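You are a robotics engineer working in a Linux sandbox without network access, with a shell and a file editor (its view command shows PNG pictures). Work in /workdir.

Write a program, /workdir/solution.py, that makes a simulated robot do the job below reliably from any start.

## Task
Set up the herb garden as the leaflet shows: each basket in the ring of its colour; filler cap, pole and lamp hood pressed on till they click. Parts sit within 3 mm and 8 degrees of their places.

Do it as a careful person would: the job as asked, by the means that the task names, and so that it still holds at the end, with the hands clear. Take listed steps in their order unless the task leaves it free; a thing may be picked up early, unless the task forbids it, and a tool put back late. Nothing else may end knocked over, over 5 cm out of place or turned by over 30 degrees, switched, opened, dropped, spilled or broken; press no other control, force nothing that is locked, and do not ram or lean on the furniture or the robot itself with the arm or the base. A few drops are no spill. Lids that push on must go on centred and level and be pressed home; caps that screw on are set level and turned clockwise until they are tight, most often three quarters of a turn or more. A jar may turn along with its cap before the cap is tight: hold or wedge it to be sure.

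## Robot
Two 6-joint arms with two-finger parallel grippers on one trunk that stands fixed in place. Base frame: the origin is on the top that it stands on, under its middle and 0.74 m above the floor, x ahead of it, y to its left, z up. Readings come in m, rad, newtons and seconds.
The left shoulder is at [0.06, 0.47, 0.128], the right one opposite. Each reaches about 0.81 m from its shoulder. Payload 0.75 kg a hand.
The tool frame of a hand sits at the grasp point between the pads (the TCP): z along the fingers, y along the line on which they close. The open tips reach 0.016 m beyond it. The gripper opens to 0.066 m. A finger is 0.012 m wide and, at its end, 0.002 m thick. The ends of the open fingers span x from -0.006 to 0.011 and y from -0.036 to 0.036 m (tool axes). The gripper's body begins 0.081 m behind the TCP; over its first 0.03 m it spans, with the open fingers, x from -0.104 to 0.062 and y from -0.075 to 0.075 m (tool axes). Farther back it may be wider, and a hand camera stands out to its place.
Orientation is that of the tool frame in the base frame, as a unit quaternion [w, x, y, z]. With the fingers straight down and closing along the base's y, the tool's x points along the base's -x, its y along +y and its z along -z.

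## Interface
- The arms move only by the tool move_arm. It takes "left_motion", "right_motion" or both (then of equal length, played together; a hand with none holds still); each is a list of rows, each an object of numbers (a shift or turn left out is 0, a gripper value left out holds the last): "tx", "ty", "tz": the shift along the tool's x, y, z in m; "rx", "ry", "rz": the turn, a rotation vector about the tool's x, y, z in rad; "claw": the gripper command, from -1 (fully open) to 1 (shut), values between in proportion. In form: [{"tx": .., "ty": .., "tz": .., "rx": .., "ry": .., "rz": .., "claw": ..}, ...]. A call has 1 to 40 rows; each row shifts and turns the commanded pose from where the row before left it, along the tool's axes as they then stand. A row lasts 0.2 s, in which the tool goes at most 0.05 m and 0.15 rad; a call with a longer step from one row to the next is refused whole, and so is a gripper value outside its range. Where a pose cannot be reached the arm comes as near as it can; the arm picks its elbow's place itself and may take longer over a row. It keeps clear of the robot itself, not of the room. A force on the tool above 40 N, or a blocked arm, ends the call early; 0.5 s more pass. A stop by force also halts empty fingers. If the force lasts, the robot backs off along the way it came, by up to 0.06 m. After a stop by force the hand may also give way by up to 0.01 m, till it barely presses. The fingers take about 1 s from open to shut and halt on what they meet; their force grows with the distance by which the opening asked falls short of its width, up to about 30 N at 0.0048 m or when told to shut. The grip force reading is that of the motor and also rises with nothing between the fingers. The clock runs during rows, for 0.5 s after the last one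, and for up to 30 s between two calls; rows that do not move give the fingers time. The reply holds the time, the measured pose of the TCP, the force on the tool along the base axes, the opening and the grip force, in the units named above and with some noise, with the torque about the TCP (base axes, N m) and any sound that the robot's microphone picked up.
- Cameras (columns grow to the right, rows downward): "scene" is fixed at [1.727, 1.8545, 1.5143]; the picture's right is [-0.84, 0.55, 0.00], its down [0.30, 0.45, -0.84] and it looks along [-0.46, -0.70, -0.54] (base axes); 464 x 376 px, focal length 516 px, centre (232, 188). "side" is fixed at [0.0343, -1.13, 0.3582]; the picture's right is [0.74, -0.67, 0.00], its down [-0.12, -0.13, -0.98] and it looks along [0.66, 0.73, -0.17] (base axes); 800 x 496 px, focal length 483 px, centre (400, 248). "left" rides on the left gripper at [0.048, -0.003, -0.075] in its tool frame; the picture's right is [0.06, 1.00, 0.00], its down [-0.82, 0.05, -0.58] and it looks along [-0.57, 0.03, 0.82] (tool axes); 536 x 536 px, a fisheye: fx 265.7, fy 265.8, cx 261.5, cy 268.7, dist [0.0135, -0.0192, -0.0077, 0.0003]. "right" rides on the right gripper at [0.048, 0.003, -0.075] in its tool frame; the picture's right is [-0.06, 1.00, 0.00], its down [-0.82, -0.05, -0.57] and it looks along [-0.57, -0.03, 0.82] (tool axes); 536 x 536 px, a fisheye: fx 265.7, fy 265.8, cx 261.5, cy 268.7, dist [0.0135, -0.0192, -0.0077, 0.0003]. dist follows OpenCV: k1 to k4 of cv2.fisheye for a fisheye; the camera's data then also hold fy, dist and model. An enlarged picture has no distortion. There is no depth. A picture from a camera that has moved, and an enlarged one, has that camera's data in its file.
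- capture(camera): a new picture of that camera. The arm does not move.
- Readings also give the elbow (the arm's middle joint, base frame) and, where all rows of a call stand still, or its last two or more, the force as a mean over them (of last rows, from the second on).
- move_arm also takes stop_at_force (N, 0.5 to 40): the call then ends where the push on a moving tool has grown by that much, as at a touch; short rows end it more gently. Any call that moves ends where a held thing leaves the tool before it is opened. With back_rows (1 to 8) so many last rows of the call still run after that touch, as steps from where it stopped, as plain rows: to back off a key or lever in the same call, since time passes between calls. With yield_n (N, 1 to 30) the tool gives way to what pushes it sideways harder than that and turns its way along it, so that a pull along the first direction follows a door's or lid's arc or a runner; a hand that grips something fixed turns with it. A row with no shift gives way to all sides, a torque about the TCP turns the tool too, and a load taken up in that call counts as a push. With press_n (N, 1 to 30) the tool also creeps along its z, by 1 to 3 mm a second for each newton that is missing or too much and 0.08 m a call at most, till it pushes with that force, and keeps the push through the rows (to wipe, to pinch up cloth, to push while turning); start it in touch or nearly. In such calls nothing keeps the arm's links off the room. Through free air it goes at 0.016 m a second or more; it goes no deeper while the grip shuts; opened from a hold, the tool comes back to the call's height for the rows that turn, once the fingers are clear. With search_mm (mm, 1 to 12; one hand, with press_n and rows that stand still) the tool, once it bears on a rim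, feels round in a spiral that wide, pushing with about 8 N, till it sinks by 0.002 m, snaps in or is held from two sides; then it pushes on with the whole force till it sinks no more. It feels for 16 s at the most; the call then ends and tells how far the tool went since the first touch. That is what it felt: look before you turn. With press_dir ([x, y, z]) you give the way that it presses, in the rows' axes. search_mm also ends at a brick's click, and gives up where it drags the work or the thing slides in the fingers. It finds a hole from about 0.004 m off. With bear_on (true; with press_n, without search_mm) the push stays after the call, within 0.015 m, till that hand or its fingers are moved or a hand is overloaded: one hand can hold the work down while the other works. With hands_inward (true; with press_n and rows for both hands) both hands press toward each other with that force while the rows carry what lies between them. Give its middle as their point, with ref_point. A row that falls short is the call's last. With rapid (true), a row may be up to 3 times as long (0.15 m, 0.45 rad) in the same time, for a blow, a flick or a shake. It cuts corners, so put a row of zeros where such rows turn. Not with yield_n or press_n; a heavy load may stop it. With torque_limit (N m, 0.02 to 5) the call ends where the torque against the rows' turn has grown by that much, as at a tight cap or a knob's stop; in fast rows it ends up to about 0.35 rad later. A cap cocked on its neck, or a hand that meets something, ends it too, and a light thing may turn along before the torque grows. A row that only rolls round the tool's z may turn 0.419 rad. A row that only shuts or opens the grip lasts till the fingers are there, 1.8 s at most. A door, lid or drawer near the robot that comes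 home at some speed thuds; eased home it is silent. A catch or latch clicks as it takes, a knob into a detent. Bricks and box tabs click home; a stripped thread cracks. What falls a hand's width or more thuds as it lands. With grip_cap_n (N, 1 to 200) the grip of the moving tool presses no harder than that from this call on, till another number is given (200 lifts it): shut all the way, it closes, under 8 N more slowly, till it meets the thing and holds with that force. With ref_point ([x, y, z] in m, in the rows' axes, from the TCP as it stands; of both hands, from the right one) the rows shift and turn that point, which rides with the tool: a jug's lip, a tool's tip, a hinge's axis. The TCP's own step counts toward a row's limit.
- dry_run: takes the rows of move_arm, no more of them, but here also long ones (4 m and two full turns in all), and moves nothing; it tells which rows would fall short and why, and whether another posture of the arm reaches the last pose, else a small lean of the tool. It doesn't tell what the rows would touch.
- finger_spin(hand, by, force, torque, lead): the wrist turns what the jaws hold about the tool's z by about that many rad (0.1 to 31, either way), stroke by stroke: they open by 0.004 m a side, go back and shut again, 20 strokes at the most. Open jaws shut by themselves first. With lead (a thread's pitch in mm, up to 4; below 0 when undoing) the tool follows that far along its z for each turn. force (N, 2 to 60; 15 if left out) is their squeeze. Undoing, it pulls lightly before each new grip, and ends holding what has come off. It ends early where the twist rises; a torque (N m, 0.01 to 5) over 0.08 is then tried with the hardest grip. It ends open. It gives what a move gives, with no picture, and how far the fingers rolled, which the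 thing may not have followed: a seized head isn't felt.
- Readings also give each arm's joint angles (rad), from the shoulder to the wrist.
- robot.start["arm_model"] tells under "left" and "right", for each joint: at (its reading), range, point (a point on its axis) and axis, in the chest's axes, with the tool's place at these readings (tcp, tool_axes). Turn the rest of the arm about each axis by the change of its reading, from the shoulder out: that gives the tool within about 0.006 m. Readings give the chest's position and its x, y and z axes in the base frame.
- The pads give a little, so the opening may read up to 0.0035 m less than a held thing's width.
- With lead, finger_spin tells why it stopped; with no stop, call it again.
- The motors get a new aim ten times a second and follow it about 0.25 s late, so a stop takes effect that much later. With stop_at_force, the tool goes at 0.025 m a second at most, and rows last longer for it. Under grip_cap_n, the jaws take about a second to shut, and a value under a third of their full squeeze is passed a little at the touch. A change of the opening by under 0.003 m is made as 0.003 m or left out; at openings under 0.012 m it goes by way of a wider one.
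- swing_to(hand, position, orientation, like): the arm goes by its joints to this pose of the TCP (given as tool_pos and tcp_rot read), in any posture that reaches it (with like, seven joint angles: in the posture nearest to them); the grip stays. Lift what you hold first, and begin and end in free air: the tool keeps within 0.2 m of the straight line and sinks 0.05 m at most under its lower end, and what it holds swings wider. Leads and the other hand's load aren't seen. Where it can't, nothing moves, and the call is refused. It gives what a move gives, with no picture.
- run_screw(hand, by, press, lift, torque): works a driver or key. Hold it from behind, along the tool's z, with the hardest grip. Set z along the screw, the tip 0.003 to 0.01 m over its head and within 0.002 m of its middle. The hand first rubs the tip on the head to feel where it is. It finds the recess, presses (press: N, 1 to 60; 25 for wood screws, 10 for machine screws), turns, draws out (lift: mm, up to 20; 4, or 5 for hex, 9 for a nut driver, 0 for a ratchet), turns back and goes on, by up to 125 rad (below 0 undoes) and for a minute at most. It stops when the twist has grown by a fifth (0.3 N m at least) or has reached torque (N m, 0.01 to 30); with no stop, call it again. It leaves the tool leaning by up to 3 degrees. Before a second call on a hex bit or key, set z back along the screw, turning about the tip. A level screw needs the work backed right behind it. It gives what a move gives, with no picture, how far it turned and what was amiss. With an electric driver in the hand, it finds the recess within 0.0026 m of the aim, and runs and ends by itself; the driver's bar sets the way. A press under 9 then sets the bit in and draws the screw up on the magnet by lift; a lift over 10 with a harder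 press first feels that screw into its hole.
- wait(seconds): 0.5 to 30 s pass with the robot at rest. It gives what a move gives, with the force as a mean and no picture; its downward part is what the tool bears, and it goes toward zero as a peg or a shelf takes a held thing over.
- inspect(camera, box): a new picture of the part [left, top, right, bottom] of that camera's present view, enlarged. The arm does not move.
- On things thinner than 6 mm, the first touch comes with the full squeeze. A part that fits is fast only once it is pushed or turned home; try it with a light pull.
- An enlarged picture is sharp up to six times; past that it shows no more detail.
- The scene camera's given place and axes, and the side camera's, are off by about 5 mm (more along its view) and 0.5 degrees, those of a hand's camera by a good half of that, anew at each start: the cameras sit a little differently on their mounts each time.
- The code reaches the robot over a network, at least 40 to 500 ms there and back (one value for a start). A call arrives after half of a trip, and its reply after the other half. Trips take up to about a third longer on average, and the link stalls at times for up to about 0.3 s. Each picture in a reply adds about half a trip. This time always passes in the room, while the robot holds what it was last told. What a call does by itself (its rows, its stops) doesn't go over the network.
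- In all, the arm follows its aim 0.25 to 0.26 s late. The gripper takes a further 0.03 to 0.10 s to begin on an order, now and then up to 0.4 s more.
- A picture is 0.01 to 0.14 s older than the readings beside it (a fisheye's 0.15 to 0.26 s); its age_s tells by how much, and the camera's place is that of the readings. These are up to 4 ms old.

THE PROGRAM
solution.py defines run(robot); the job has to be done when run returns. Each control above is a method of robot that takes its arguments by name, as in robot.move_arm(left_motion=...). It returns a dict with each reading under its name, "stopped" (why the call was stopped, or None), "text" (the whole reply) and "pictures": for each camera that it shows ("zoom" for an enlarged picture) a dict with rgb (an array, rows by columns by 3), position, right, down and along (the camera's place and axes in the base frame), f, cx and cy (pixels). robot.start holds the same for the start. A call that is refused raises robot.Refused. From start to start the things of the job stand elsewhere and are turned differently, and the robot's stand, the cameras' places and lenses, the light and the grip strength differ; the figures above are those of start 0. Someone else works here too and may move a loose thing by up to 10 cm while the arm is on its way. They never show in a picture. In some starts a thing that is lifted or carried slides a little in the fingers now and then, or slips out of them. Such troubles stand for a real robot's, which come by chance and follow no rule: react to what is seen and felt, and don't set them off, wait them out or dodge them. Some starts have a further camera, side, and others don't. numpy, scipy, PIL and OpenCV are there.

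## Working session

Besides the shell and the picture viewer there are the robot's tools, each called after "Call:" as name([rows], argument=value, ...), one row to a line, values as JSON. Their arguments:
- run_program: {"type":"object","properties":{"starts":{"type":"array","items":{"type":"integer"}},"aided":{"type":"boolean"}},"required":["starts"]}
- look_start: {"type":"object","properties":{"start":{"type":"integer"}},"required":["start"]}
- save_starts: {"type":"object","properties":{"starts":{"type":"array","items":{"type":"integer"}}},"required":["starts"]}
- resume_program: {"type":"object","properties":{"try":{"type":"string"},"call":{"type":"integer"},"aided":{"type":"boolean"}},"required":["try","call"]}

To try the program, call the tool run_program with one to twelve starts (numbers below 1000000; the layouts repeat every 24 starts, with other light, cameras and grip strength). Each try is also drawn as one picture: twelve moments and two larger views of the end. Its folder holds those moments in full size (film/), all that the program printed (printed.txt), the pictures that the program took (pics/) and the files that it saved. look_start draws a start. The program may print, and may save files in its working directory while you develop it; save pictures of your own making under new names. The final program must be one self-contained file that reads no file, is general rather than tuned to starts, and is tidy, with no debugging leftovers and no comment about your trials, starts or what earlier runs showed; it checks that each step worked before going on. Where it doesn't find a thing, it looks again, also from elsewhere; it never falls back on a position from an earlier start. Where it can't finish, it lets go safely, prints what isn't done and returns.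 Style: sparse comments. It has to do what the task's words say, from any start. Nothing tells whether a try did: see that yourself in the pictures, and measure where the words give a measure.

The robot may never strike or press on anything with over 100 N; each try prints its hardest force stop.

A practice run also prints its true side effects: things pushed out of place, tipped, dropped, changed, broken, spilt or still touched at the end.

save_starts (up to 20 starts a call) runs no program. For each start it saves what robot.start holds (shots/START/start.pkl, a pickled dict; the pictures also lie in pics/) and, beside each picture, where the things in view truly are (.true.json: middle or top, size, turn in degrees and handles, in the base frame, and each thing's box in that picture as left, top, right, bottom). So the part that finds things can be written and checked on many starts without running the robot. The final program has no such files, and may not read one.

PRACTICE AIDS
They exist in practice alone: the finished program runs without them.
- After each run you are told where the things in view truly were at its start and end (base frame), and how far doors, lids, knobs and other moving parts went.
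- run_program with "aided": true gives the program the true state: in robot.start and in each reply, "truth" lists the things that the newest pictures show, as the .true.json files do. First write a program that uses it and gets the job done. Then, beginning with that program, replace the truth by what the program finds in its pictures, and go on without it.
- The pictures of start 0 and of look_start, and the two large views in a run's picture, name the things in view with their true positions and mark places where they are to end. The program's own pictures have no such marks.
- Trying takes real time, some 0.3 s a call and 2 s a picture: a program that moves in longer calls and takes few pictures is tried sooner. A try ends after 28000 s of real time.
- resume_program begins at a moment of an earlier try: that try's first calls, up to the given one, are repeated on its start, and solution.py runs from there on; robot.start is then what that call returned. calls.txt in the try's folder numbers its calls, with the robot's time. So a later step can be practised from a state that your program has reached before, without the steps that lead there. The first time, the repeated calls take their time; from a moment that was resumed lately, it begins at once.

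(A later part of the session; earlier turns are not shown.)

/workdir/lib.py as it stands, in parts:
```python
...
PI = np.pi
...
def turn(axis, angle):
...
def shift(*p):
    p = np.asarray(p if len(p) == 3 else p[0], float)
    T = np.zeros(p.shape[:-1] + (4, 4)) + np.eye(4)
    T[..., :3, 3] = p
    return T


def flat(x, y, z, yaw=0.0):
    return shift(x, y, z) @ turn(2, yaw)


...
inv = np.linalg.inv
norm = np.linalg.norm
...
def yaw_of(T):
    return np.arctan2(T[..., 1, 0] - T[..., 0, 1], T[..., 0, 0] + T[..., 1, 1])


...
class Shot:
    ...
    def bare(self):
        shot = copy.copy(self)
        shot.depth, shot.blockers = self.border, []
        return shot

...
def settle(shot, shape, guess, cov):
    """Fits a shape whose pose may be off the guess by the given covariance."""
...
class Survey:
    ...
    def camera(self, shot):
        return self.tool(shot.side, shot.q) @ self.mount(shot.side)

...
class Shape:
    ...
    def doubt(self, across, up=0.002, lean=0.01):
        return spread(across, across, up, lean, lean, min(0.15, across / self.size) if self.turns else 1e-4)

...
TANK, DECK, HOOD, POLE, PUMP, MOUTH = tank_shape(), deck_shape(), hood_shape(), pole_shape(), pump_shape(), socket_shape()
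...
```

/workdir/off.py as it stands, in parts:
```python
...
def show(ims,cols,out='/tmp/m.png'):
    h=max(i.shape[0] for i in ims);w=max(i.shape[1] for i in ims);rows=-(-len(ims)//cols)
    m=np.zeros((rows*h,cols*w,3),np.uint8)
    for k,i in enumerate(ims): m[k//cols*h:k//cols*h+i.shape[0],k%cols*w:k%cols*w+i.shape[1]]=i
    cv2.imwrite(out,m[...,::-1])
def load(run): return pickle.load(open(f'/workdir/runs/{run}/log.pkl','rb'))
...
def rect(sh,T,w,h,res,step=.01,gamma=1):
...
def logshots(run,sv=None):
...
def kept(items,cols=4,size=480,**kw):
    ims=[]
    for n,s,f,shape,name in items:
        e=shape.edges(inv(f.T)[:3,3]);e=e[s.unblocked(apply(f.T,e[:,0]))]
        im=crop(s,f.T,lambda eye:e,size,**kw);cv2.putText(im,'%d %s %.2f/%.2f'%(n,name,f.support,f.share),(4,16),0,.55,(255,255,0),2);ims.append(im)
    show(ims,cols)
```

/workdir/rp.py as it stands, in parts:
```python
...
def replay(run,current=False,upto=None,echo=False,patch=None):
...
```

Call:
run_program(starts=[0,5,11,2], aided=true)

```text
start 0: the program ran to its end; ended at 161 s after 76 calls; force stops 0; side effects: none; picture: runs/012_start0/film.png
truly, at the start (base frame, m): herb garden tank middle [0.483, 0.097, 0.038], turned 138.0 degrees; water pump middle [0.5, 0.461, 0.025], turned -176.0 degrees; grow deck middle [0.422, -0.233, 0.018], turned 94.0 degrees; green seed basket middle [0.626, -0.22, 0.026], turned 94.0 degrees; peat cone middle [0.63, -0.277, 0.029], turned 94.0 degrees; sprouting dome middle [0.612, 0.309, 0.021], turned 92.0 degrees; yellow seed basket middle [0.555, -0.282, 0.026], turned 94.0 degrees; peat cone middle [0.583, -0.164, 0.029], turned -58.0 degrees; sprouting dome middle [0.609, 0.384, 0.021], turned 92.0 degrees; red seed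 basket middle [0.633, -0.335, 0.026], turned 94.0 degrees; peat cone middle [0.559, -0.34, 0.029], turned 94.0 degrees; sprouting dome middle [0.607, 0.459, 0.021], turned 92.0 degrees; purple seed basket middle [0.619, -0.104, 0.026], turned 94.0 degrees; peat cone middle [0.519, -0.237, 0.029], turned 109.0 degrees; sprouting dome middle [0.537, 0.307, 0.021], turned 92.0 degrees; blue seed basket middle [0.514, -0.172, 0.026], turned -57.0 degrees
truly, at the end (base frame, m): herb garden tank middle [0.46, 0.113, 0.038], turned -3.0 degrees; water pump middle [0.5, 0.461, 0.025], turned -176.0 degrees; grow deck middle [0.422, -0.233, 0.018], turned 94.0 degrees; green seed basket middle [0.626, -0.22, 0.026], turned 94.0 degrees; peat cone middle [0.63, -0.277, 0.029], turned 94.0 degrees; sprouting dome middle [0.612, 0.309, 0.021], turned 92.0 degrees; yellow seed basket middle [0.555, -0.282, 0.026], turned 94.0 degrees; peat cone middle [0.583, -0.164, 0.029], turned -58.0 degrees; sprouting dome middle [0.609, 0.384, 0.021], turned 92.0 degrees; red seed basket middle [0.633, -0.335, 0.026], turned 94.0 degrees; peat cone middle [0.559, -0.34, 0.029], turned 94.0 degrees; sprouting dome middle [0.607, 0.459, 0.021], turned 92.0 degrees; purple seed basket middle [0.619, -0.104, 0.026], turned 94.0 degrees; peat cone middle [0.519, -0.237, 0.029], turned 109.0 degrees; sprouting dome middle [0.537, 0.307, 0.021], turned 92.0 degrees; blue seed basket middle [0.514, -0.172, 0.026], turned -57.0 degrees
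no way to take the pump
no way to take the pump
no way to take the pump
no way to take the pump
Traceback (most recent call last):
  File "solution.py", line 1536, in run
    _main(LOG)
    ~~~~~^^^^^
  File "solution.py", line 1438, in run
    Job(robot).work()
    ~~~~~~~~~~~~~~~^^
  File "solution.py", line 1413, in work
    self.persist(left, self.install, left, [self.pump], [Seat(tank, shift(0, 0, 0.004), 0.009, 0.001, aside=(0, 0, 0.09))])
    ~~~~~~~~~~~~^^^^^^^^^^^^^^^^^^^^^^^^^^^^^^^^^^^^^^^^^^^^^^^^^^^^^^^^^^^^^^^^^^^^^^^^^^^^^^^^^^^^^^^^^^^^^^^^^^^^^^^^^^^
  File "solution.py", line 1392, in persist
    raise RuntimeError("too many setbacks")
RuntimeError: too many setbacks

cpu 35 calls 77

start 5: the program ran to its end; ended at 1094 s after 826 calls; force stops 0; side effects: none; picture: runs/012_start5/film.png
truly, at the start (base frame, m): herb garden tank middle [0.478, 0.076, 0.038], turned -8.0 degrees; water pump middle [0.527, 0.431, 0.025], turned 93.0 degrees; grow deck middle [0.405, -0.235, 0.018], turned 95.0 degrees; green seed basket middle [0.61, -0.219, 0.026], turned 95.0 degrees; peat cone middle [0.614, -0.277, 0.029], turned 95.0 degrees; sprouting dome middle [0.621, 0.303, 0.021], turned 179.0 degrees; yellow seed basket middle [0.512, -0.285, 0.026], turned -82.0 degrees; peat cone middle [0.636, -0.164, 0.029], turned -126.0 degrees; sprouting dome middle [0.606, 0.366, 0.021], turned 93.0 degrees; red seed basket middle [0.619, -0.335, 0.026], turned 95.0 degrees; peat cone middle [0.544, -0.341, 0.029], turned 95.0 degrees; sprouting dome middle [0.602, 0.44, 0.021], turned 93.0 degrees; purple seed basket middle [0.601, -0.103, 0.026], turned 95.0 degrees; peat cone middle [0.535, -0.225, 0.029], turned 95.0 degrees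; sprouting dome middle [0.536, 0.286, 0.021], turned 93.0 degrees; blue seed basket middle [0.561, -0.162, 0.026], turned -173.0 degrees
truly, at the end (base frame, m): herb garden tank middle [0.44, 0.148, 0.038], turned -1.0 degrees; water pump middle [0.44, 0.134, 0.025], turned 179.0 degrees; grow deck middle [0.439, 0.135, 0.081], turned -1.0 degrees; green seed basket middle [0.349, 0.109, 0.067], turned 149.0 degrees; peat cone middle [0.529, 0.105, 0.073], turned 131.0 degrees; sprouting dome middle [0.394, 0.165, 0.096], turned 134.0 degrees; yellow seed basket middle [0.44, 0.106, 0.067], turned -51.0 degrees; peat cone middle [0.485, 0.164, 0.073], turned -142.0 degrees; sprouting dome middle [0.348, 0.109, 0.096], turned 74.0 degrees; red seed basket middle [0.53, 0.106, 0.067], turned 117.0 degrees; peat cone middle [0.394, 0.166, 0.073], turned 138.0 degrees; sprouting dome middle [0.485, 0.164, 0.096], turned 89.0 degrees; purple seed basket middle [0.394, 0.166, 0.067], turned 113.0 degrees; peat cone middle [0.348, 0.108, 0.073], turned 109.0 degrees; sprouting dome middle [0.439, 0.108, 0.096], turned 11.0 degrees; blue seed basket middle [0.485, 0.165, 0.067], turned -169.0 degrees
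the dome is not where it was
the dome is not where it was
the pole is not between the fingers
cpu 63 calls 827

start 11: the program ran to its end; ended at 1165 s after 810 calls; force stops 0; side effects: herb basil on the floor; herb peat1 on the floor; picture: runs/012_start11/film.png
truly, at the start (base frame, m): herb garden tank middle [0.475, 0.072, 0.038], turned 171.0 degrees; water pump middle [0.499, 0.486, 0.025], turned -162.0 degrees; grow deck middle [0.412, -0.217, 0.018], turned 90.0 degrees; green seed basket middle [0.617, -0.217, 0.026], turned 90.0 degrees; peat cone middle [0.617, -0.275, 0.029], turned 90.0 degrees; sprouting dome middle [0.604, 0.323, 0.021], turned 90.0 degrees; yellow seed basket middle [0.542, -0.275, 0.026], turned 90.0 degrees; peat cone middle [0.617, -0.159, 0.029], turned 90.0 degrees; sprouting dome middle [0.604, 0.398, 0.021], turned 90.0 degrees; red seed basket middle [0.617, -0.333, 0.026], turned 90.0 degrees; peat cone middle [0.542, -0.333, 0.029], turned 90.0 degrees; sprouting dome middle [0.603, 0.473, 0.021], turned 90.0 degrees; purple seed basket middle [0.617, -0.101, 0.026], turned 90.0 degrees; peat cone middle [0.542, -0.217, 0.029], turned 90.0 degrees; sprouting dome middle [0.529, 0.322, 0.021], turned 90.0 degrees; blue seed basket middle [0.542, -0.159, 0.026], turned 90.0 degrees
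truly, at the end (base frame, m): herb garden tank middle [0.43, 0.143, 0.038], turned 0.0 degrees; water pump middle [0.43, 0.129, 0.025], turned 0.0 degrees; grow deck middle [0.43, 0.13, 0.081], turned 0.0 degrees; green seed basket middle [0.235, -0.65, -0.724], turned -129.0 degrees; peat cone middle [0.475, 0.158, 0.073], turned 118.0 degrees; sprouting dome middle [0.386, 0.16, 0.096], turned -13.0 degrees; yellow seed basket middle [0.43, 0.103, 0.067], turned 162.0 degrees; peat cone middle [0.163, -0.817, -0.73], turned 62.0 degrees; sprouting dome middle [0.519, 0.1, 0.096], turned 36.0 degrees; red seed basket middle [0.52, 0.101, 0.067], turned 130.0 degrees; peat cone middle [0.386, 0.16, 0.073], turned 133.0 degrees; sprouting dome middle [0.34, 0.101, 0.096], turned -3.0 degrees; purple seed basket middle [0.386, 0.16, 0.067], turned 145.0 degrees; peat cone middle [0.43, 0.103, 0.073], turned 90.0 degrees; sprouting dome middle [0.429, 0.103, 0.096], turned 32.0 degrees; blue seed basket middle [0.476, 0.159, 0.067], turned 60.0 degrees
the dome is not where it was
cpu 58 calls 811

start 2: the program ran to its end; ended at 175 s after 98 calls; force stops 0; side effects: none; picture: runs/012_start2/film.png
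truly, at the start (base frame, m): herb garden tank middle [0.502, 0.111, 0.038], turned -174.0 degrees; water pump middle [0.512, 0.448, 0.025], turned 175.0 degrees; grow deck middle [0.415, -0.226, 0.018], turned 91.0 degrees; green seed basket middle [0.62, -0.222, 0.026], turned 91.0 degrees; peat cone middle [0.605, -0.292, 0.029], turned 121.0 degrees; sprouting dome middle [0.618, 0.302, 0.021], turned 92.0 degrees; yellow seed basket middle [0.546, -0.281, 0.026], turned 91.0 degrees; peat cone middle [0.589, -0.157, 0.029], turned 44.0 degrees; sprouting dome middle [0.616, 0.377, 0.021], turned 92.0 degrees; red seed basket middle [0.595, -0.337, 0.026], turned 175.0 degrees; peat cone middle [0.547, -0.339, 0.029], turned 91.0 degrees; sprouting dome middle [0.613, 0.452, 0.021], turned 92.0 degrees; purple seed basket middle [0.618, -0.106, 0.026], turned 91.0 degrees; peat cone middle [0.545, -0.223, 0.029], turned 91.0 degrees; sprouting dome middle [0.553, 0.303, 0.021], turned 84.0 degrees; blue seed basket middle [0.518, -0.162, 0.026], turned -60.0 degrees
truly, at the end (base frame, m): herb garden tank middle [0.45, 0.11, 0.038], turned 4.0 degrees; water pump middle [0.508, 0.46, 0.025], turned 172.0 degrees; grow deck middle [0.415, -0.226, 0.018], turned 91.0 degrees; green seed basket middle [0.62, -0.222, 0.026], turned 91.0 degrees; peat cone middle [0.605, -0.292, 0.029], turned 121.0 degrees; sprouting dome middle [0.606, 0.309, 0.021], turned 89.0 degrees; yellow seed basket middle [0.546, -0.281, 0.026], turned 91.0 degrees; peat cone middle [0.589, -0.157, 0.029], turned 44.0 degrees; sprouting dome middle [0.607, 0.384, 0.021], turned 89.0 degrees; red seed basket middle [0.595, -0.337, 0.026], turned 175.0 degrees; peat cone middle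 [0.547, -0.339, 0.029], turned 91.0 degrees; sprouting dome middle [0.609, 0.459, 0.021], turned 89.0 degrees; purple seed basket middle [0.618, -0.106, 0.026], turned 91.0 degrees; peat cone middle [0.545, -0.223, 0.029], turned 91.0 degrees; sprouting dome middle [0.541, 0.313, 0.021], turned 81.0 degrees; blue seed basket middle [0.518, -0.162, 0.026], turned -60.0 degrees
the left arm was stopped: stopped in row 38 (left hand): the held thing left the tool; the commanded pose is now the measured one
no way to take the pump
no way to take the pump
no way to take the pump
Traceback (most recent call last):
  File "solution.py", line 1536, in run
    _main(LOG)
    ~~~~~^^^^^
  File "solution.py", line 1438, in run
    Job(robot).work()
    ~~~~~~~~~~~~~~~^^
  File "solution.py", line 1413, in work
    self.persist(left, self.install, left, [self.pump], [Seat(tank, shift(0, 0, 0.004), 0.009, 0.001, aside=(0, 0, 0.09))])
    ~~~~~~~~~~~~^^^^^^^^^^^^^^^^^^^^^^^^^^^^^^^^^^^^^^^^^^^^^^^^^^^^^^^^^^^^^^^^^^^^^^^^^^^^^^^^^^^^^^^^^^^^^^^^^^^^^^^^^^^
  File "solution.py", line 1392, in persist
    raise RuntimeError("too many setbacks")
RuntimeError: too many setbacks

cpu 41 calls 99
```

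View /workdir/runs/012_start5/film.png

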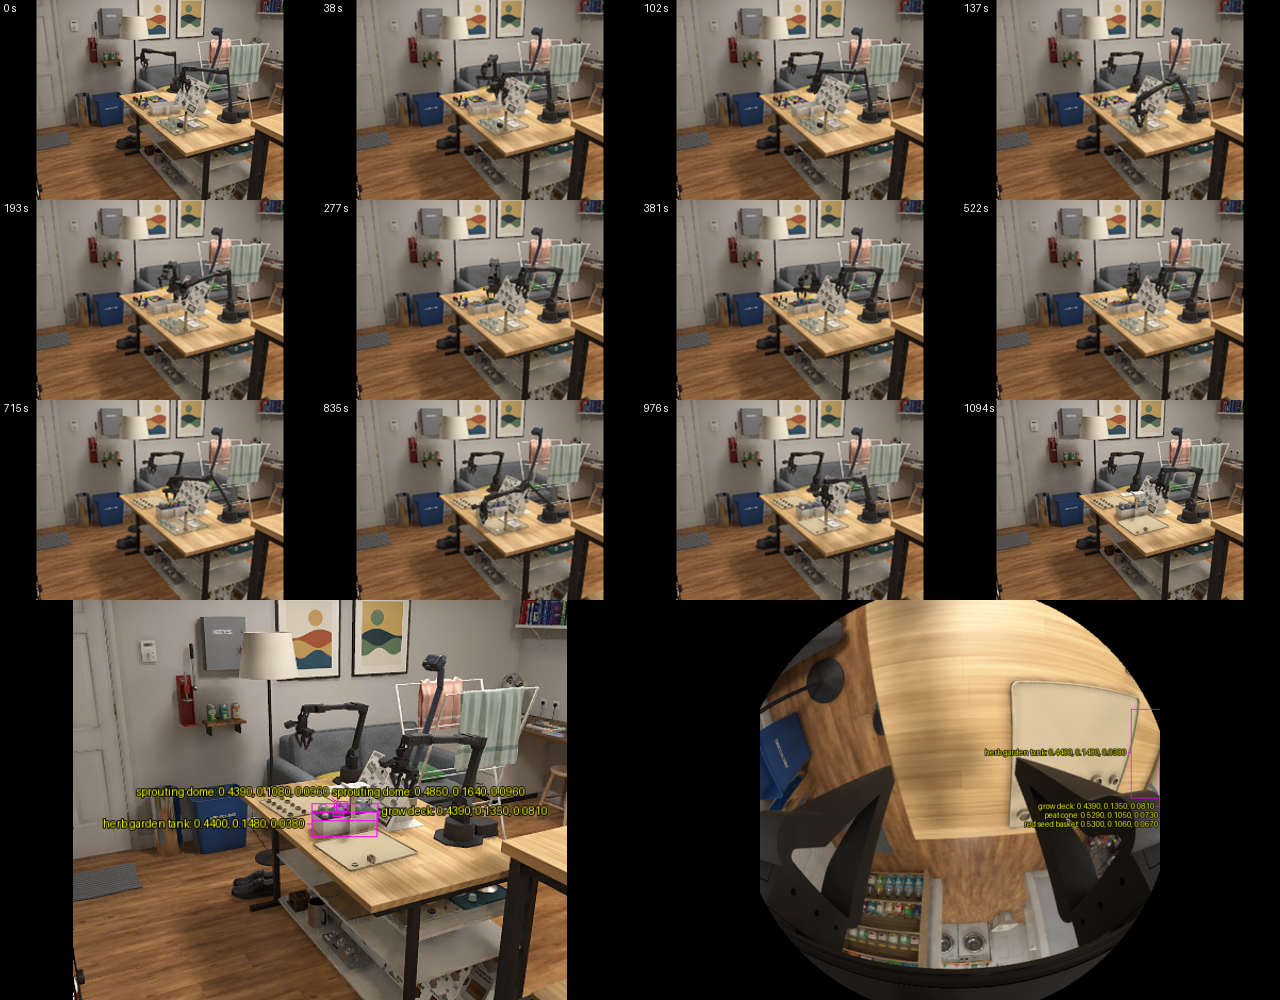

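```bash
cd /workdir; grep -E "grille|^ *[0-9]+ (install|drag|SETB|move_arm|swing|wait|REFU)|CHECK|push|synced" runs/012_start5/dbg.txt | cut -c1-230
```

```text
  39 drag [0.4709 0.0585] -8.24 grip 18 [-0.047  0.061  0.07 ] (np.int64(7), np.float64(0.007835970213320874)) 7
  56 grille None [0.0571 0.0206 0.1927] 93.4
  59 grille None [ 0.06   -0.0006  0.194 ] 93.6
  64 grille 0.11515311 [-0.1088 -0.0027  0.1335] 93.6
  64 install pump [0.5226 0.428  0.004 ] [0.0035 4.     0.0043 0.0028] tilt 5
  91   CHECK pump True [-2.7 -0.6  3.7] 0.0282 -0.00222
  92 drag [0.46   0.0892] 0.507 grip 18 [-0.047  0.061  0.07 ] (np.int64(11), np.float64(0.007751502078450878)) 11
 122 install deck [ 0.4007 -0.2388  0.016 ] [ 0.0108 22.      0.0089  0.0096] tilt 44
 156   CHECK deck True [-0.4 -0.3  0.3] 0.00404 0.00252
 157 install green basket [ 0.6071 -0.2211  0.004 ] [  0.0132 118.       0.011    0.0111] tilt 20
 186   CHECK green basket True [-0.2  0.8 -0.6] 0.0128 1.57
 186 install yellow basket [ 0.5078 -0.2883  0.004 ] [  0.013  143.       0.0109   0.0108] tilt 25
 218   CHECK yellow basket True [-0.2  0.6 -0.3] 0.0103 1.31
 218 install purple basket [ 0.5975 -0.1049  0.004 ] [  0.0128 167.       0.0107   0.0107] tilt 30
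 249   CHECK purple basket True [-0.8  0.6 -0.3] 0.00454 1.31
 249 install blue basket [ 0.5578 -0.1639  0.004 ] [  0.0116 216.       0.0096   0.0099] tilt 45
 279   CHECK blue basket True [-0.1  0.1 -0.4] 0.0103 1.05
 279 install red basket [ 0.6171 -0.338   0.004 ] [  0.0115 218.       0.0096   0.0096] tilt 45
 310   CHECK red basket True [-0.6 -0.3 -0.6] 0.00537 0.524
 310 install cone [ 0.6331 -0.1666  0.004 ] [  0.0096 218.       0.0098   0.0079] tilt 45
 343   CHECK cone True [-0.3 -0.2 -0.3] 0.0214 -1.05
 343 install cone [ 0.6097 -0.2803  0.004 ] [  0.0108 239.       0.0097   0.0089] tilt 45
 373   CHECK cone True [-0.3 -0.6 -0.5] 0.00813 0.524
 373 install cone [ 0.54   -0.3441  0.004 ] [  0.0118 145.       0.0108   0.0097] tilt 30
 402   CHECK cone True [-0.1 -0.1 -0.3] 0.00339 -0.524
 402 install cone [ 0.4936 -0.109   0.004 ] [  0.0119 142.       0.0109   0.0098] tilt 25
 433   CHECK cone True [ 1.2 -1.1 -0.4] 0.0267 -2.13e-05
 433 install cone [ 0.5307 -0.2284  0.004 ] [ 0.0134 71.      0.0115  0.0111] tilt 10
 462   CHECK cone False [-0. -0. -0.] 0.00571 -0.524
 463 drag [0.461  0.0275] 1.93 grip 3 [-0.      0.0782  0.0745] (np.int64(16), np.float64(0.003032435711370245)) 16
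 477 install dome [0.5302 0.3555 0.004 ] [ 0.0113 97.      0.0111  0.0092] tilt 20
 508   CHECK dome True [ 1.7 -0.3 -1.5] 0.0194 -0.524
 508 install dome [0.5314 0.2805 0.004 ] [0.0121 1.     0.012  0.01  ] tilt 0
 516 SETBACK the dome is not where it was
 527 install dome [0.5336 0.2811 0.004 ] [0.0121 0.     0.012  0.01  ] tilt 0
 557   CHECK dome True [ 0.6  1.  -3. ] 0.0134 -1.83
 557 install dome [0.5985 0.4359 0.004 ] [ 0.0121 22.      0.0117  0.01  ] tilt 0
 588   CHECK dome True [-6.7  3.3  5.5] 0.0595 4.86e-05
 588 install dome [0.6026 0.3616 0.004 ] [ 0.0126 23.      0.0111  0.0104] tilt 0
 620   CHECK dome False [ 0. -0.  0.] 0.00138 -0.524
 620 install dome [0.6236 0.2955 0.004 ] [ 0.0116 49.      0.0108  0.0096] tilt 10
 625 SETBACK the dome is not where it was
 636 install dome [0.6185 0.2988 0.004 ] [ 0.0117 48.      0.0116  0.0096] tilt 10
 664   CHECK dome False [-0.  -0.   0.1] 0.00123 -1.05
 664 install cap [0.5931 0.5072 0.004 ] [ 0.0082 79.      0.0093  0.0066] tilt 15
 700   CHECK cap True [-0.6 -0.5 -0.4] 0.0296 -2.62
 708   before push [ 0.5834  0.9508  0.4402 -0.0719  1.7175  0.485 ] [0.5469 0.1637 0.1105]
 709 move_arm None heard: snap
 709   pushed 12 [ 0.5838  0.8998  0.5442 -0.0728  1.6407  0.496 ] [0.5473 0.1633 0.109 ] [-6.3, 5.4, 11.7] [-0.02, 0.23, -0.09]
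 709   before push [ 0.5838  0.8998  0.5442 -0.0728  1.6407  0.496 ] [0.5473 0.1633 0.109 ]
 710   pushed 20 [ 0.5837  0.8732  0.5952 -0.0728  1.6001  0.496 ] [0.5476 0.1633 0.109 ] [-2.4, 1.4, 24.4] [0.19, 0.53, -0.09]
 710   before push [ 0.5837  0.8732  0.5952 -0.0728  1.6001  0.496 ] [0.5476 0.1633 0.109 ]
 711   pushed 30 [ 0.5831  0.8615  0.618  -0.072   1.5783  0.496 ] [0.5483 0.163  0.1089] [-10.3, 6.8, 32.2] [0.24, 0.73, -0.13]
 712   synced [ 0.5833  0.8568  0.6252 -0.0699  1.5763  0.496 ] [0.5474 0.163  0.1094] [-5.3, 2.5, 1.1]
 716   CHECK cap True [ 1.1 -1.3 -2.3] 0.0273 -2.62
 716 install pole [0.5144 0.5009 0.004 ] [0.0137 1.     0.0119 0.0114] tilt 0
 727 SETBACK the pole is not between the fingers
 736 install pole [0.5151 0.5035 0.004 ] [0.0137 1.     0.0119 0.0114] tilt 0
 761   CHECK pole True [-0.4  1.3 -1.6] 0.0114 -0.0417
 765   before push [ 0.6211  0.3615  1.1002 -0.0649  1.6559  0.487 ] [0.4389 0.2102 0.2224]
 766   pushed 12 [ 0.6195  0.3263  1.1542 -0.0652  1.59    0.489 ] [0.44   0.2104 0.2225] [3.2, -3.1, 15.6] [0.01, 0.22, -0.05]
 766   before push [ 0.6195  0.3263  1.1542 -0.0652  1.59    0.489 ] [0.44   0.2104 0.2225]
 767 move_arm None heard: snap
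 767   pushed 20 [ 0.6182  0.3087  1.1847 -0.0629  1.5569  0.489 ] [0.4399 0.2108 0.2214] [-1.0, -1.1, 23.5] [0.01, 0.39, -0.06]
 767   before push [ 0.6182  0.3087  1.1847 -0.0629  1.5569  0.489 ] [0.4399 0.2108 0.2214]
 768   pushed 30 [ 0.618   0.2916  1.211  -0.063   1.5267  0.489 ] [0.4397 0.211  0.2215] [-2.1, 1.1, 34.1] [0.11, 0.57, -0.08]
 769   synced [ 0.6191  0.2909  1.2112 -0.0614  1.5293  0.49  ] [0.4388 0.2106 0.2217] [-2.3, 1.2, -1.8]
 773   CHECK pole True [-0.9  1.9 -3.9] 0.0166 -0.00582
 773 install hood [0.3451 0.3807 0.004 ] [0.0133 3.     0.0116 0.011 ] tilt 5
 802   CHECK hood True [ 1.5 -2.1  9.8] 0.056 -0.0014
 811   before push [ 0.6287  0.3739  1.0354 -0.0607  1.7074  0.527 ] [0.4374 0.2061 0.2359]
 812   pushed 12 [ 0.6264  0.3366  1.1217 -0.0593  1.625   0.527 ] [0.4371 0.2072 0.2274] [1.0, -1.8, 13.9] [0.05, 0.23, 0.02]
 812   before push [ 0.6264  0.3366  1.1217 -0.0593  1.625   0.527 ] [0.4371 0.2072 0.2274]
 813 move_arm None heard: snap
 813   pushed 20 [ 0.6242  0.3129  1.1616 -0.0554  1.585   0.527 ] [0.4364 0.208  0.2264] [-2.5, 0.9, 24.4] [0.11, 0.44, 0.02]
 813   before push [ 0.6242  0.3129  1.1616 -0.0554  1.585   0.527 ] [0.4364 0.208  0.2264]
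 814   pushed 30 [ 0.6233  0.2948  1.1899 -0.0539  1.553   0.527 ] [0.4363 0.2082 0.2263] [-3.3, 2.1, 33.9] [0.08, 0.61, -0.01]
 815   synced [ 0.6233  0.2925  1.1916 -0.0519  1.5529  0.527 ] [0.4357 0.2082 0.2268] [-4.8, 2.6, -1.6]
 819   CHECK hood True [ 1.7 -2.1  2.7] 0.00286 -0.0051
```

```bash
cd /workdir && for s in 0 2 11; do echo == $s; grep -E "grille|^ *[0-9]+ (install pump|drag|SETB|move_arm|swing|wait|REFU)|CHECK pump" runs/012_start$s/dbg.txt | cut -c1-200 | head -14; done; cat > /tmp/a.py <<'EOF'
import sys; sys.path.insert(0,'/workdir')
import rp, off
K=[]
for s,upto in ((5,66),(0,76),(2,72),(11,85)):
    m,job=rp.replay(f'012_start{s}',upto=upto)
    g=[int(l.split()[0]) for l in m._out if 'grille' in l and 'None' not in l][:1]
    K+=[k for k in m.KEPT if k[0] in g]
off.kept(K,4,400,gamma=.55)
EOF
python3 /tmp/a.py >/dev/null
```

```text
== 0
  39 drag [0.4914 0.1027] 138 grip 27 [0.047 0.061 0.07 ] (np.int64(48), np.float64(0.0044883789466220615)) 48
  59 grille 0.16447465 [-0.1089  0.0032  0.1358] 4.1
  59 install pump [0.5004 0.4572 0.0026] [-1.0989 17.      0.0106 -1.    ] tilt 25
  59 SETBACK no way to take the pump
  64 grille 0.18879576 [ 0.1088 -0.0015  0.1309] -176
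  64 install pump [0.5004 0.4575 0.0027] [-1.099  17.      0.0103 -1.    ] tilt 25
  64 SETBACK no way to take the pump
  69 grille 0.19295733 [ 0.1082 -0.0033  0.1299] -176
  69 install pump [0.5004 0.4574 0.0029] [-1.099  17.      0.0104 -1.    ] tilt 25
  69 SETBACK no way to take the pump
  74 grille 0.18324614 [ 0.1082 -0.0034  0.1312] -176
  74 install pump [0.5002 0.4577 0.0027] [-1.099  17.      0.0101 -1.    ] tilt 25
  74 SETBACK no way to take the pump
== 2
  39 drag [0.5102 0.1235] -174 grip 4 [-0.      0.0776  0.0744] (np.int64(61), np.float64(0.005713483282796557)) 61
  52 move_arm stopped in row 38 (left hand): the held thing left the tool; the commanded pose is now the measured one stopped in row 38 (left hand): the held thing left the tool; the commanded pose is
  52 SETBACK the left arm was stopped: stopped in row 38 (left hand): the held thing left the tool; the commanded pose is now the measured one
  66 drag [0.4366 0.1241] -110 grip 40 [ 0.0008 -0.061   0.0705] (np.int64(40), np.float64(0.00758328602719624)) 40
  86 grille 0.15605913 [0.1014 0.0172 0.1373] 172
  86 install pump [0.5204 0.4585 0.0019] [-1.0989 19.      0.0106 -1.    ] tilt 30
  86 SETBACK no way to take the pump
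  91 grille 0.16853164 [0.1088 0.0054 0.1318] 172
  91 install pump [0.5202 0.4583 0.0021] [-1.0989 19.      0.0106 -1.    ] tilt 30
  91 SETBACK no way to take the pump
  96 grille 0.18194549 [0.1091 0.0025 0.1297] 172
  96 install pump [0.5204 0.4584 0.0025] [-1.0989 19.      0.0106 -1.    ] tilt 30
  96 SETBACK no way to take the pump
== 11
  39 drag [0.485  0.0816] 171 grip 49 [ 0.1335 -0.0008  0.0705] (np.int64(47), np.float64(-0.0038373332205899253)) 56
  55 drag [0.4633 0.0833] 31.5 grip 1 [-0.     0.076  0.074] (np.int64(14), np.float64(0.0079910851215926)) 14
  71 grille 0.08095615 [-0.1066  0.0073  0.1364] 17.6
  71 install pump [0.5119 0.4842 0.0015] [ 0.0022 20.      0.001   0.0107] tilt 0
 106   CHECK pump True [ 0.5  0.7 -2.5] 0.0221 -0.00458
 107 drag [0.4641 0.095 ] 1.8 grip 18 [-0.047  0.061  0.07 ] (np.int64(12), np.float64(0.007735205590977325)) 12
 465 drag [0.4566 0.023 ] 1.83 grip 3 [-0.      0.0782  0.0745] (np.int64(16), np.float64(0.004173608334050477)) 16
 524 move_arm None heard: thud, thud, thud
 614 SETBACK the dome is not where it was
 693 move_arm None heard: snap
 745 move_arm None heard: snap
 797 move_arm None heard: snap
```

View /tmp/m.png

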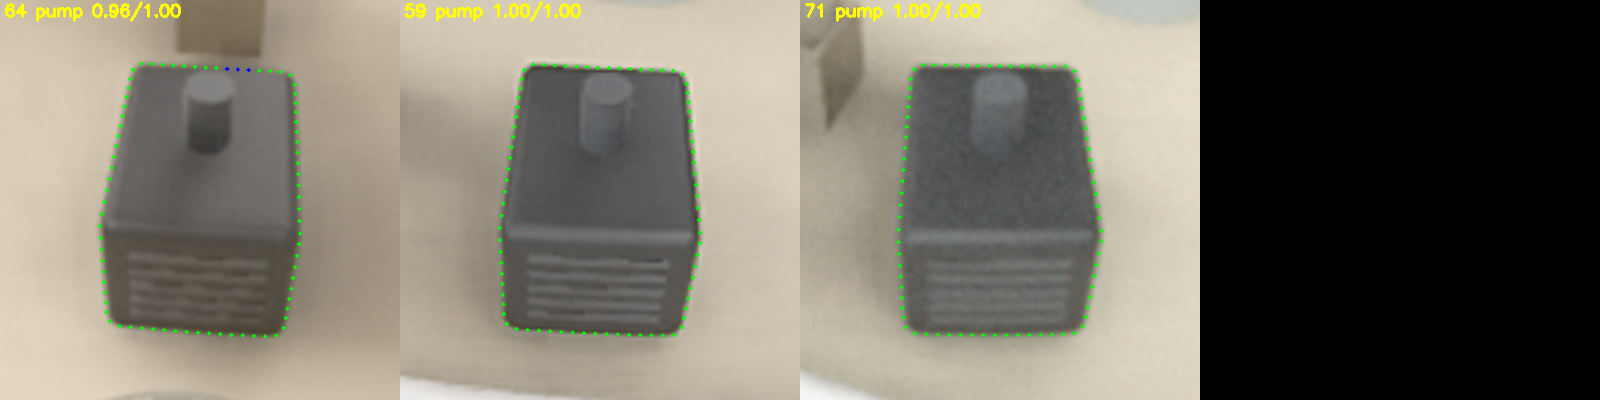

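```bash
cd /workdir && cat > /tmp/a.py <<'EOF'
import sys; sys.path.insert(0,'/workdir')
import rp, off
from off import *
ims=[]
for s,upto in ((5,125),(11,135),(0,76)):
    m,job=rp.replay(f'012_start{s}',upto=upto)
    K=[k for k in m.KEPT if k[4]=='pump']
    T0={}
    for n,sh,f,shape,name in K:
        eye=inv(f.T)[:3,3]
        W=job.survey.camera(sh)@f.T
        if abs(eye[0])>.035 and len(ims)<12 and (s!=0 or n==59):
            sg=np.sign(eye[0])
            F=f.T@shift(sg*.022,0,.015)@turn(2,sg*PI/2)@turn(0,PI/2)
            im=rect(sh.bare(),F,.04,.04,.0002,0,.55); cv2.putText(im,'%d/%d face%+d yaw%d'%(s,n,sg,np.degrees(yaw_of(W))),(2,14),0,.45,(255,255,0),1); ims.append(im)
    if s!=0:
      for n,sh,f,shape,name in m.KEPT:
        if name=='tank' and n>(92 if s==5 else 107) and f.share>.6:
            P=inv(job.survey.camera(sh))@job.survey.camera(sh)@f.T@shift(0,0,.004); eye=inv(P)[:3,3]
            if abs(eye[0])>.06:
                sg=np.sign(eye[0]);F=P@shift(sg*.022,0,.015)@turn(2,sg*PI/2)@turn(0,PI/2)
                im=rect(sh.bare(),F,.04,.04,.0002,0,.55); cv2.putText(im,'%d/%d intank %+d'%(s,n,sg),(2,14),0,.45,(255,255,0),1); ims.append(im)
show(ims,7)
EOF
python3 /tmp/a.py >/dev/null
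```

```text
(no output)
```

View /tmp/m.png

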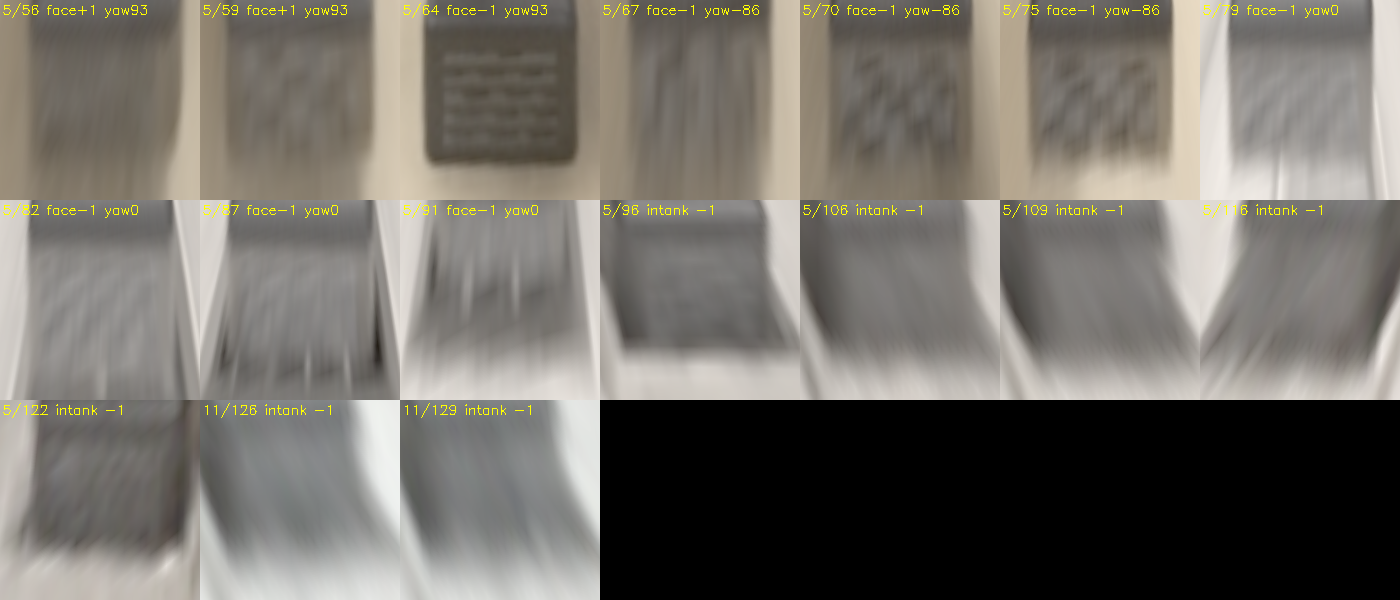

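```bash
cd /workdir && cat t_stock.py; cat > /tmp/a.py <<'EOF'
import sys; sys.path.insert(0,'/workdir')
import rp, off, lib, pickle, truth
from off import *
ims=[]
for s in (0,2,3,4,5,6,7,8):
    L=pickle.load(open(f'runs/010_start{s}/log.pkl','rb'))
    print(s,[ (t['name'],t.get('turn',t)) for t in L[0][2].get('truth',[]) if 'pump' in str(t)][:1]); break
EOF
python3 /tmp/a.py; cat truth.py
```

```text
import lib,time,sys
from off import *
def offline(k,order=(0,1,2,3,5,4,6,8,7,10,9,11)):
    L=pickle.load(open(f'/workdir/runs/010_start{k}/log.pkl','rb'))
    class R: start=lib._dress(L[0][2])
    job=Job(R);sv,S=logshots(f'010_start{k}',job.survey);it=iter(order)
    def view(arm,pose):
        s=S[next(it)];arm.q=s.q;return fing(s,job.survey)
    job.view=view;job.take_stock();return job,S
if __name__=='__main__':
  lib.ECHO=len(sys.argv)==2
  for k in map(int,sys.argv[1:]):
    t0=time.time()
    try: job,S=offline(k)
    except Exception as e: print(k,'ERR',repr(e));continue
    tr={x['name']:x for s in S for x in s.truth}
    K=job.tank.pose@shift(0,.0135,0)
    print(k,len(job.things),'%.1fs'%(time.time()-t0),'tank',((K[:2,3]-tr['herb garden tank']['centre'][:2])*1e3).round(1),'deck',((job.deck.pose[:2,3]-tr['grow deck']['centre'][:2])*1e3).round(1),'pole',job.pole.pose[:3,3].round(3),np.degrees(yaw_of(job.pole.pose)).round(),'cap',job.cap.pose[:3,3].round(3))
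    pickle.dump((job.survey,job.things),open(f'/tmp/job{k}.pkl','wb'))
0 [('water pump', {'name': 'water pump', 'centre': [0.5, 0.461, 0.025], 'size': [0.044, 0.032, 0.042], 'yaw': -176.0, 'tilt': 0, 'foot_top_z': [0.004, 0.046]})]
import json,glob,sys
def things(s):
    out={}
    for f in glob.glob(f'shots/{s}/pics/*.true.json'):
        d=json.load(open(f))
        for t in d['things']:
            out[(t['name'],tuple(t['centre']))]=t
        for k in d:
            if k not in('things','time_s'): print('extra',k,d[k])
    return list(out.values())
if __name__=='__main__':
    for s in sys.argv[1:]:
        print('start',s)
        for t in sorted(things(s),key=lambda t:t['name']):
            print('  ',t['name'],t['centre'],t['size'],t['yaw'],t['tilt'],t['foot_top_z'],{k:v for k,v in t.items() if k not in('name','centre','size','yaw','tilt','foot_top_z','box')})
```

```bash
cd /workdir && cat > /tmp/a.py <<'EOF'
import sys; sys.path.insert(0,'/workdir')
import off, lib, pickle
from off import *
ims=[]
for k in (0,2,3,4,5,6,7,8):
    sv,things=pickle.load(open(f'/tmp/job{k}.pkl','rb'))
    sv,S=logshots(f'010_start{k}',sv)
    tr={x['name']:x for s in S for x in s.truth}['water pump']
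    W=flat(*tr['centre'][:2],.004,np.radians(tr['yaw']))
    best={}
    for s in S:
        if s.side!='left': continue
        f=settle(s,PUMP,inv(sv.camera(s))@W,PUMP.doubt(.003))
        if f.support<.7: continue
        eye=inv(f.T)[:3,3];sg=int(np.sign(eye[0]))
        q=(abs(eye[0])-.022)/norm(eye)**2
        if q>best.get(sg,(1.2,))[0]: best[sg]=(q,s,f)
    for sg,(q,s,f) in best.items():
        F=f.T@shift(sg*.022,0,.015)@turn(2,sg*PI/2)@turn(0,PI/2)
        im=rect(s,F,.04,.04,.0002,0,.55); cv2.putText(im,'%d face%+d yaw%d q%.1f'%(k,sg,tr['yaw'],q),(2,14),0,.45,(255,255,0),1); ims.append(im)
show(ims,6)
EOF
python3 /tmp/a.py
```

```text
(no output)
```

View /tmp/m.png

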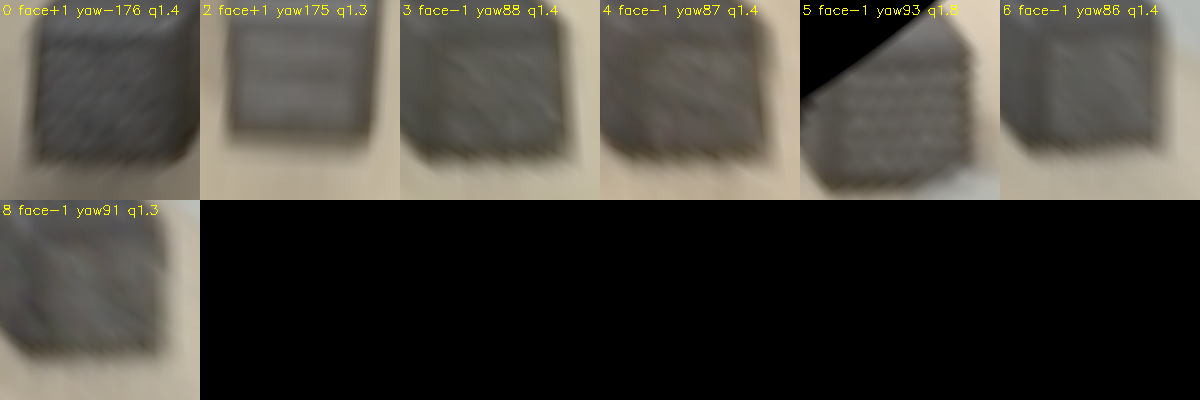

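```bash
cd /workdir && awk '$1>=462 && $1<=545' runs/012_start11/dbg.txt | grep -v trim | cut -c1-150; cat > tru.py <<'EOF'
import pickle,sys
L=pickle.load(open(f'/workdir/runs/{sys.argv[1]}/log.pkl','rb'));a,b=int(sys.argv[2]),int(sys.argv[3]);last={}
for n,(name,kw,r) in enumerate(L):
    if isinstance(r,str) or not a<=n<=b: continue
    for t in r.get('truth') or []:
        if any(x in t['name'] for x in sys.argv[4:]):
            key=(t['name'],tuple(t['centre']),t['tilt'])
            if key not in last: last[key]=1;print(n,name,t['name'],t['centre'],t['yaw'],t['tilt'])
EOF
python3 tru.py 012_start11 460 540 green cone
```

```text
 464   track deck 0.843 0.362 [ 0.  -0.2  0.2 -0.7  0.3 -2. ]
 464   spot cone 0.2 0.676 [ 0.3 -0.4  0.6 25.1 10.1  0. ]
 464   CHECK cone False [ 0.  0. -0.] 0.000801 -0.785
 464   travel [ 0.36 -0.48  0.24] -0.005 (0, 0)
 465 drag [0.4566 0.023 ] 1.83 grip 3 [-0.      0.0782  0.0745] (np.int64(16), np.float64(0.004173608334050477)) 16
 465   travel [0.4541 0.1012 0.1193] -0.000859 (0, 0)
 468   track deck 0.984 0.216 [0.2 0.6 0.1 5.4 1.5 4.4]
 471   track deck 0.98 0.174 [ 0.2  0.4  0.1 -1.  -1.5  0.1]
 471   at grasp [ 1.  -1.7  3.4  9.3  3.9  1.4] -3.5
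 474   gap 0.0327 0.033
 477   travel [0.3862 0.1922 0.208 ] 0 (0, 0)
 480   track deck 0.8 0.585 [ -3.2 -11.1  -0.2   0.    0.6  -0.4]
 480 install dome [0.6248 0.3962 0.004 ] [  0.0113 118.       0.0112   0.0093] tilt 20
 480   travel [0.6248 0.3962 0.0745] 0 (0, 0)
 483   track dome 0.68 1 [-9.1  2.6 -0.8 -2.1 -1.3  0. ]
 487   track dome 0.663 0.98 [-0.1  0.7  0.5  3.   0.8 -0. ]
 487   at grasp [ 0.9 -1.6  1.5  7.8  4.7 -1.9] -1.77
 491   gap 0.0446 0.046
 494   spot dome 0.811 0.74 [ -1.3   1.    1.  -26.7 -42.1  -0.4]
 494   travel [0.5274 0.097  0.1494] -0.00278 (0, 0.04)
 498   track deck 1 0.294 [-0.2  1.2  0.2 -1.1  0.8  2. ]
 498   spot dome 0.74 0.73 [ -0.    0.2   0.   -4.2 -11.7  -1.2]
 501   track deck 0.958 0.252 [-0.   0.   0.1 -1.1 -0.6  0.5]
 501   spot dome 0.836 0.73 [-0.1  0.   0.   4.5  1.4 -0.4]
 507   at place [-0.7 -0.1  2.8  5.2  6.2 -2.3]
 508   at place [-0.1 -0.3  2.2  4.8  4.  -2. ]
 510   spot dome 0.986 0.74 [-0.5  0.3  1.2  8.4 -2.9  1.5]
 514   track deck 1 0.284 [ 0.  -0.3 -0.1 -0.9  1.1  0.5]
 514   spot dome 0.65 1 [-0.8 -0.2  1.7 22.9  1.6 -0. ]
 514   CHECK dome True [-0.8  0.3  1.6] 0.0217 -0.524
 514 install dome [0.5402 0.3158 0.004 ] [0.0124 1.     0.012  0.0102] tilt 0
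 514   travel [0.5432 0.3151 0.074 ] 0 (0.04, 0.04)
 519   track dome 0.85 1 [-2.3  3.4 -1.   2.1 -2.7  0. ]
 523   track dome 0.653 0.95 [ 0.   0.1  0.3  0.2  4.3 -0. ]
 523   at grasp [ 0.1 -1.2  1.1  0.7  2.2  0.8] -1.09
 524 move_arm None heard: thud, thud, thud
 525   gap 0.0453 0.046
 528   spot dome 0.556 0.72 [-1.4 -0.5  0.4 -5.7 15.9  0.5]
 528   travel [0.4371 0.0978 0.1496] -0.000734 (0.04, 0.04)
 533   track deck 0.993 0.532 [-0.2 -0.5 -0.5  0.8 -0.4 -0.6]
 533   spot dome 0.817 0.71 [-0.7  0.3  0.8 -8.1 34.5  0.6]
 536   track deck 0.992 0.472 [ 0.1  0.  -0.   0.7  0.1  0.2]
 536   spot dome 0.959 0.73 [ 0.1  0.2 -0.2  2.2  6.7  1. ]
 537   at place [-0.7  0.9  3.9  5.6  2.1 -1.5]
 538   at place [-0.7  1.2  3.4  6.3  0.7 -0.7]
 540   spot dome 0.671 0.73 [ 0.3  0.1 -1.1  1.6 -4.5 -0.3]
 544   track deck 0.986 0.525 [-0.  -0.2  0.  -1.   0.4 -0.9]
 544   spot dome 0.619 0.84 [-1.8 -0.2 -2.7 18.6 -9.1  0. ]
 544   CHECK dome True [-0.2  1.8 -2.7] 0.0208 -1.57
 544 install dome [0.543  0.3925 0.004 ] [0.0123 0.     0.012  0.0101] tilt 0
 544   travel [0.546  0.3921 0.074 ] 0 (0.04, 0)
460 capture green seed basket [0.36, -0.008, 0.067] 149.0 0
460 capture peat cone [0.493, 0.054, 0.073] 121.0 0
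460 capture peat cone [0.36, -0.007, 0.08] 117.0 1
460 capture peat cone [0.404, 0.053, 0.073] 136.0 0
460 capture peat cone [0.449, -0.003, 0.073] 93.0 0
461 move_arm green seed basket [0.36, -0.007, 0.067] 149.0 0
461 move_arm peat cone [0.36, -0.006, 0.073] 113.0 1
462 move_arm green seed basket [0.362, -0.008, 0.112] 149.0 0
462 move_arm peat cone [0.362, -0.007, 0.118] 113.0 0
464 capture green seed basket [0.363, -0.008, 0.112] 149.0 0
464 capture peat cone [0.362, -0.007, 0.119] 113.0 0
465 move_arm green seed basket [0.341, -0.478, 0.204] 89.0 20
465 move_arm peat cone [0.344, -0.478, 0.21] 54.0 22
466 move_arm green seed basket [0.341, -0.479, 0.204] 88.0 20
466 move_arm peat cone [0.344, -0.479, 0.21] 54.0 22
469 move_arm peat cone [0.344, -0.478, 0.21] 54.0 21
470 wait peat cone [0.344, -0.479, 0.21] 54.0 21
474 move_arm green seed basket [0.34, -0.479, 0.204] 88.0 20
475 move_arm green seed basket [0.341, -0.48, 0.204] 88.0 20
475 move_arm peat cone [0.473, 0.159, 0.073] 119.0 0
475 move_arm peat cone [0.344, -0.479, 0.209] 54.0 21
475 move_arm peat cone [0.384, 0.16, 0.073] 134.0 0
475 move_arm peat cone [0.428, 0.103, 0.073] 91.0 0
476 move_arm peat cone [0.343, -0.478, 0.209] 54.0 22
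477 move_arm peat cone [0.343, -0.479, 0.209] 54.0 22
478 move_arm peat cone [0.343, -0.479, 0.209] 54.0 21
481 move_arm green seed basket [0.34, -0.48, 0.204] 88.0 20
483 capture peat cone [0.343, -0.48, 0.209] 54.0 21
484 move_arm peat cone [0.343, -0.478, 0.209] 54.0 21
486 wait green seed basket [0.339, -0.479, 0.204] 88.0 20
490 move_arm green seed basket [0.339, -0.48, 0.204] 88.0 20
492 move_arm peat cone [0.342, -0.478, 0.209] 54.0 21
495 move_arm peat cone [0.342, -0.479, 0.209] 54.0 21
509 wait green seed basket [0.338, -0.479, 0.204] 88.0 20
512 move_arm green seed basket [0.34, -0.479, 0.204] 88.0 19
513 wait green seed basket [0.339, -0.479, 0.203] 88.0 20
520 move_arm green seed basket [0.338, -0.479, 0.203] 88.0 20
520 move_arm peat cone [0.341, -0.478, 0.209] 54.0 21
523 capture green seed basket [0.339, -0.48, 0.203] 88.0 20
524 move_arm green seed basket [0.193, -0.652, -0.714] -8.0 100
524 move_arm peat cone [0.176, -0.79, -0.73] -99.0 84
525 move_arm green seed basket [0.235, -0.65, -0.724] -129.0 76
525 move_arm peat cone [0.163, -0.817, -0.73] 62.0 84
538 move_arm peat cone [0.429, 0.103, 0.073] 90.0 0
```

```bash
cd /workdir && awk '$1>=432 && $1<=462' runs/012_start11/dbg.txt | grep -v trim | cut -c1-150; python3 - <<'EOF'
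import sys; sys.path.insert(0,'/workdir')
import rp, off, pickle
for s in (5,11):
    m,job=rp.replay(f'012_start{s}')
    K=[k for k in m.KEPT if k[4]=='dome']
    if s==5:
        off.kept(K[:40],8,230,gamma=.9)
EOF
```

```text
 432   at place [  1.1  -0.4  11.4  -3.1 -12.    1.2]
 433   at place [  2.   -0.1   7.7  -2.3 -18.3   2. ]
 435   spot cone 0.864 0.306 [-0.3  0.   0.   1.4  4.2  0. ]
 439   track deck 1 0.454 [-1.7  1.6  0.1 -0.   1.1 -0.4]
 439   spot cone 0.62 0.676 [ 0.1  0.4 -0.1 -6.3 -0.9 -0. ]
 439   CHECK cone True [-0.3  0.3 -0.1] 0.00543 -0.785
 439 install cone [ 0.6227 -0.1631  0.004 ] [  0.0112 121.       0.0101   0.0093] tilt 25
 439   travel [ 0.6221 -0.1635  0.1015] -0.00421 (0, 0)
 442   track cone 0.986 1 [ 1.3  0.3 -0.4 -0.3  0.6  0. ]
 445   track cone 0.945 1 [ 0.1 -0.2  0.4  1.3  0.4  0. ]
 445   at grasp [ 1.6  0.3 -0.8 -4.5  2.6 -1.1] 0.0163
 447   gap 0.0202 0.021
 450   spot cone 0.861 0.493 [  1.   -0.7   0.2  -8.8 -12.3  -0.1]
 450   travel [ 0.366  -0.0104  0.167 ] -0.00496 (0, 0.04)
 454   track deck 0.991 0.394 [ 0.4  0.1 -0.7  1.3 -2.  -2. ]
 454   spot cone 0.917 0.493 [ 0.6 -0.1 -0.2 -5.2 -9.4 -0. ]
 457   track deck 0.973 0.262 [-0.3  0.1  0.  -0.9  0.8  2.2]
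 457   spot cone 1 0.507 [-0.3 -0.2  0.2 -5.4 -0.1  0. ]
 458   at place [ 0.6 -0.6  7.2 -8.3 -3.8 -2.8]
 458   at place [ 0.6 -0.6  7.2 -8.3 -3.8 -2.8]
 460   spot cone 1 0.26 [ 0.2  0.1  0.   0.2 -3.6 -0.1]
the dome is not where it was
the dome is not where it was
the pole is not between the fingers
the dome is not where it was
```

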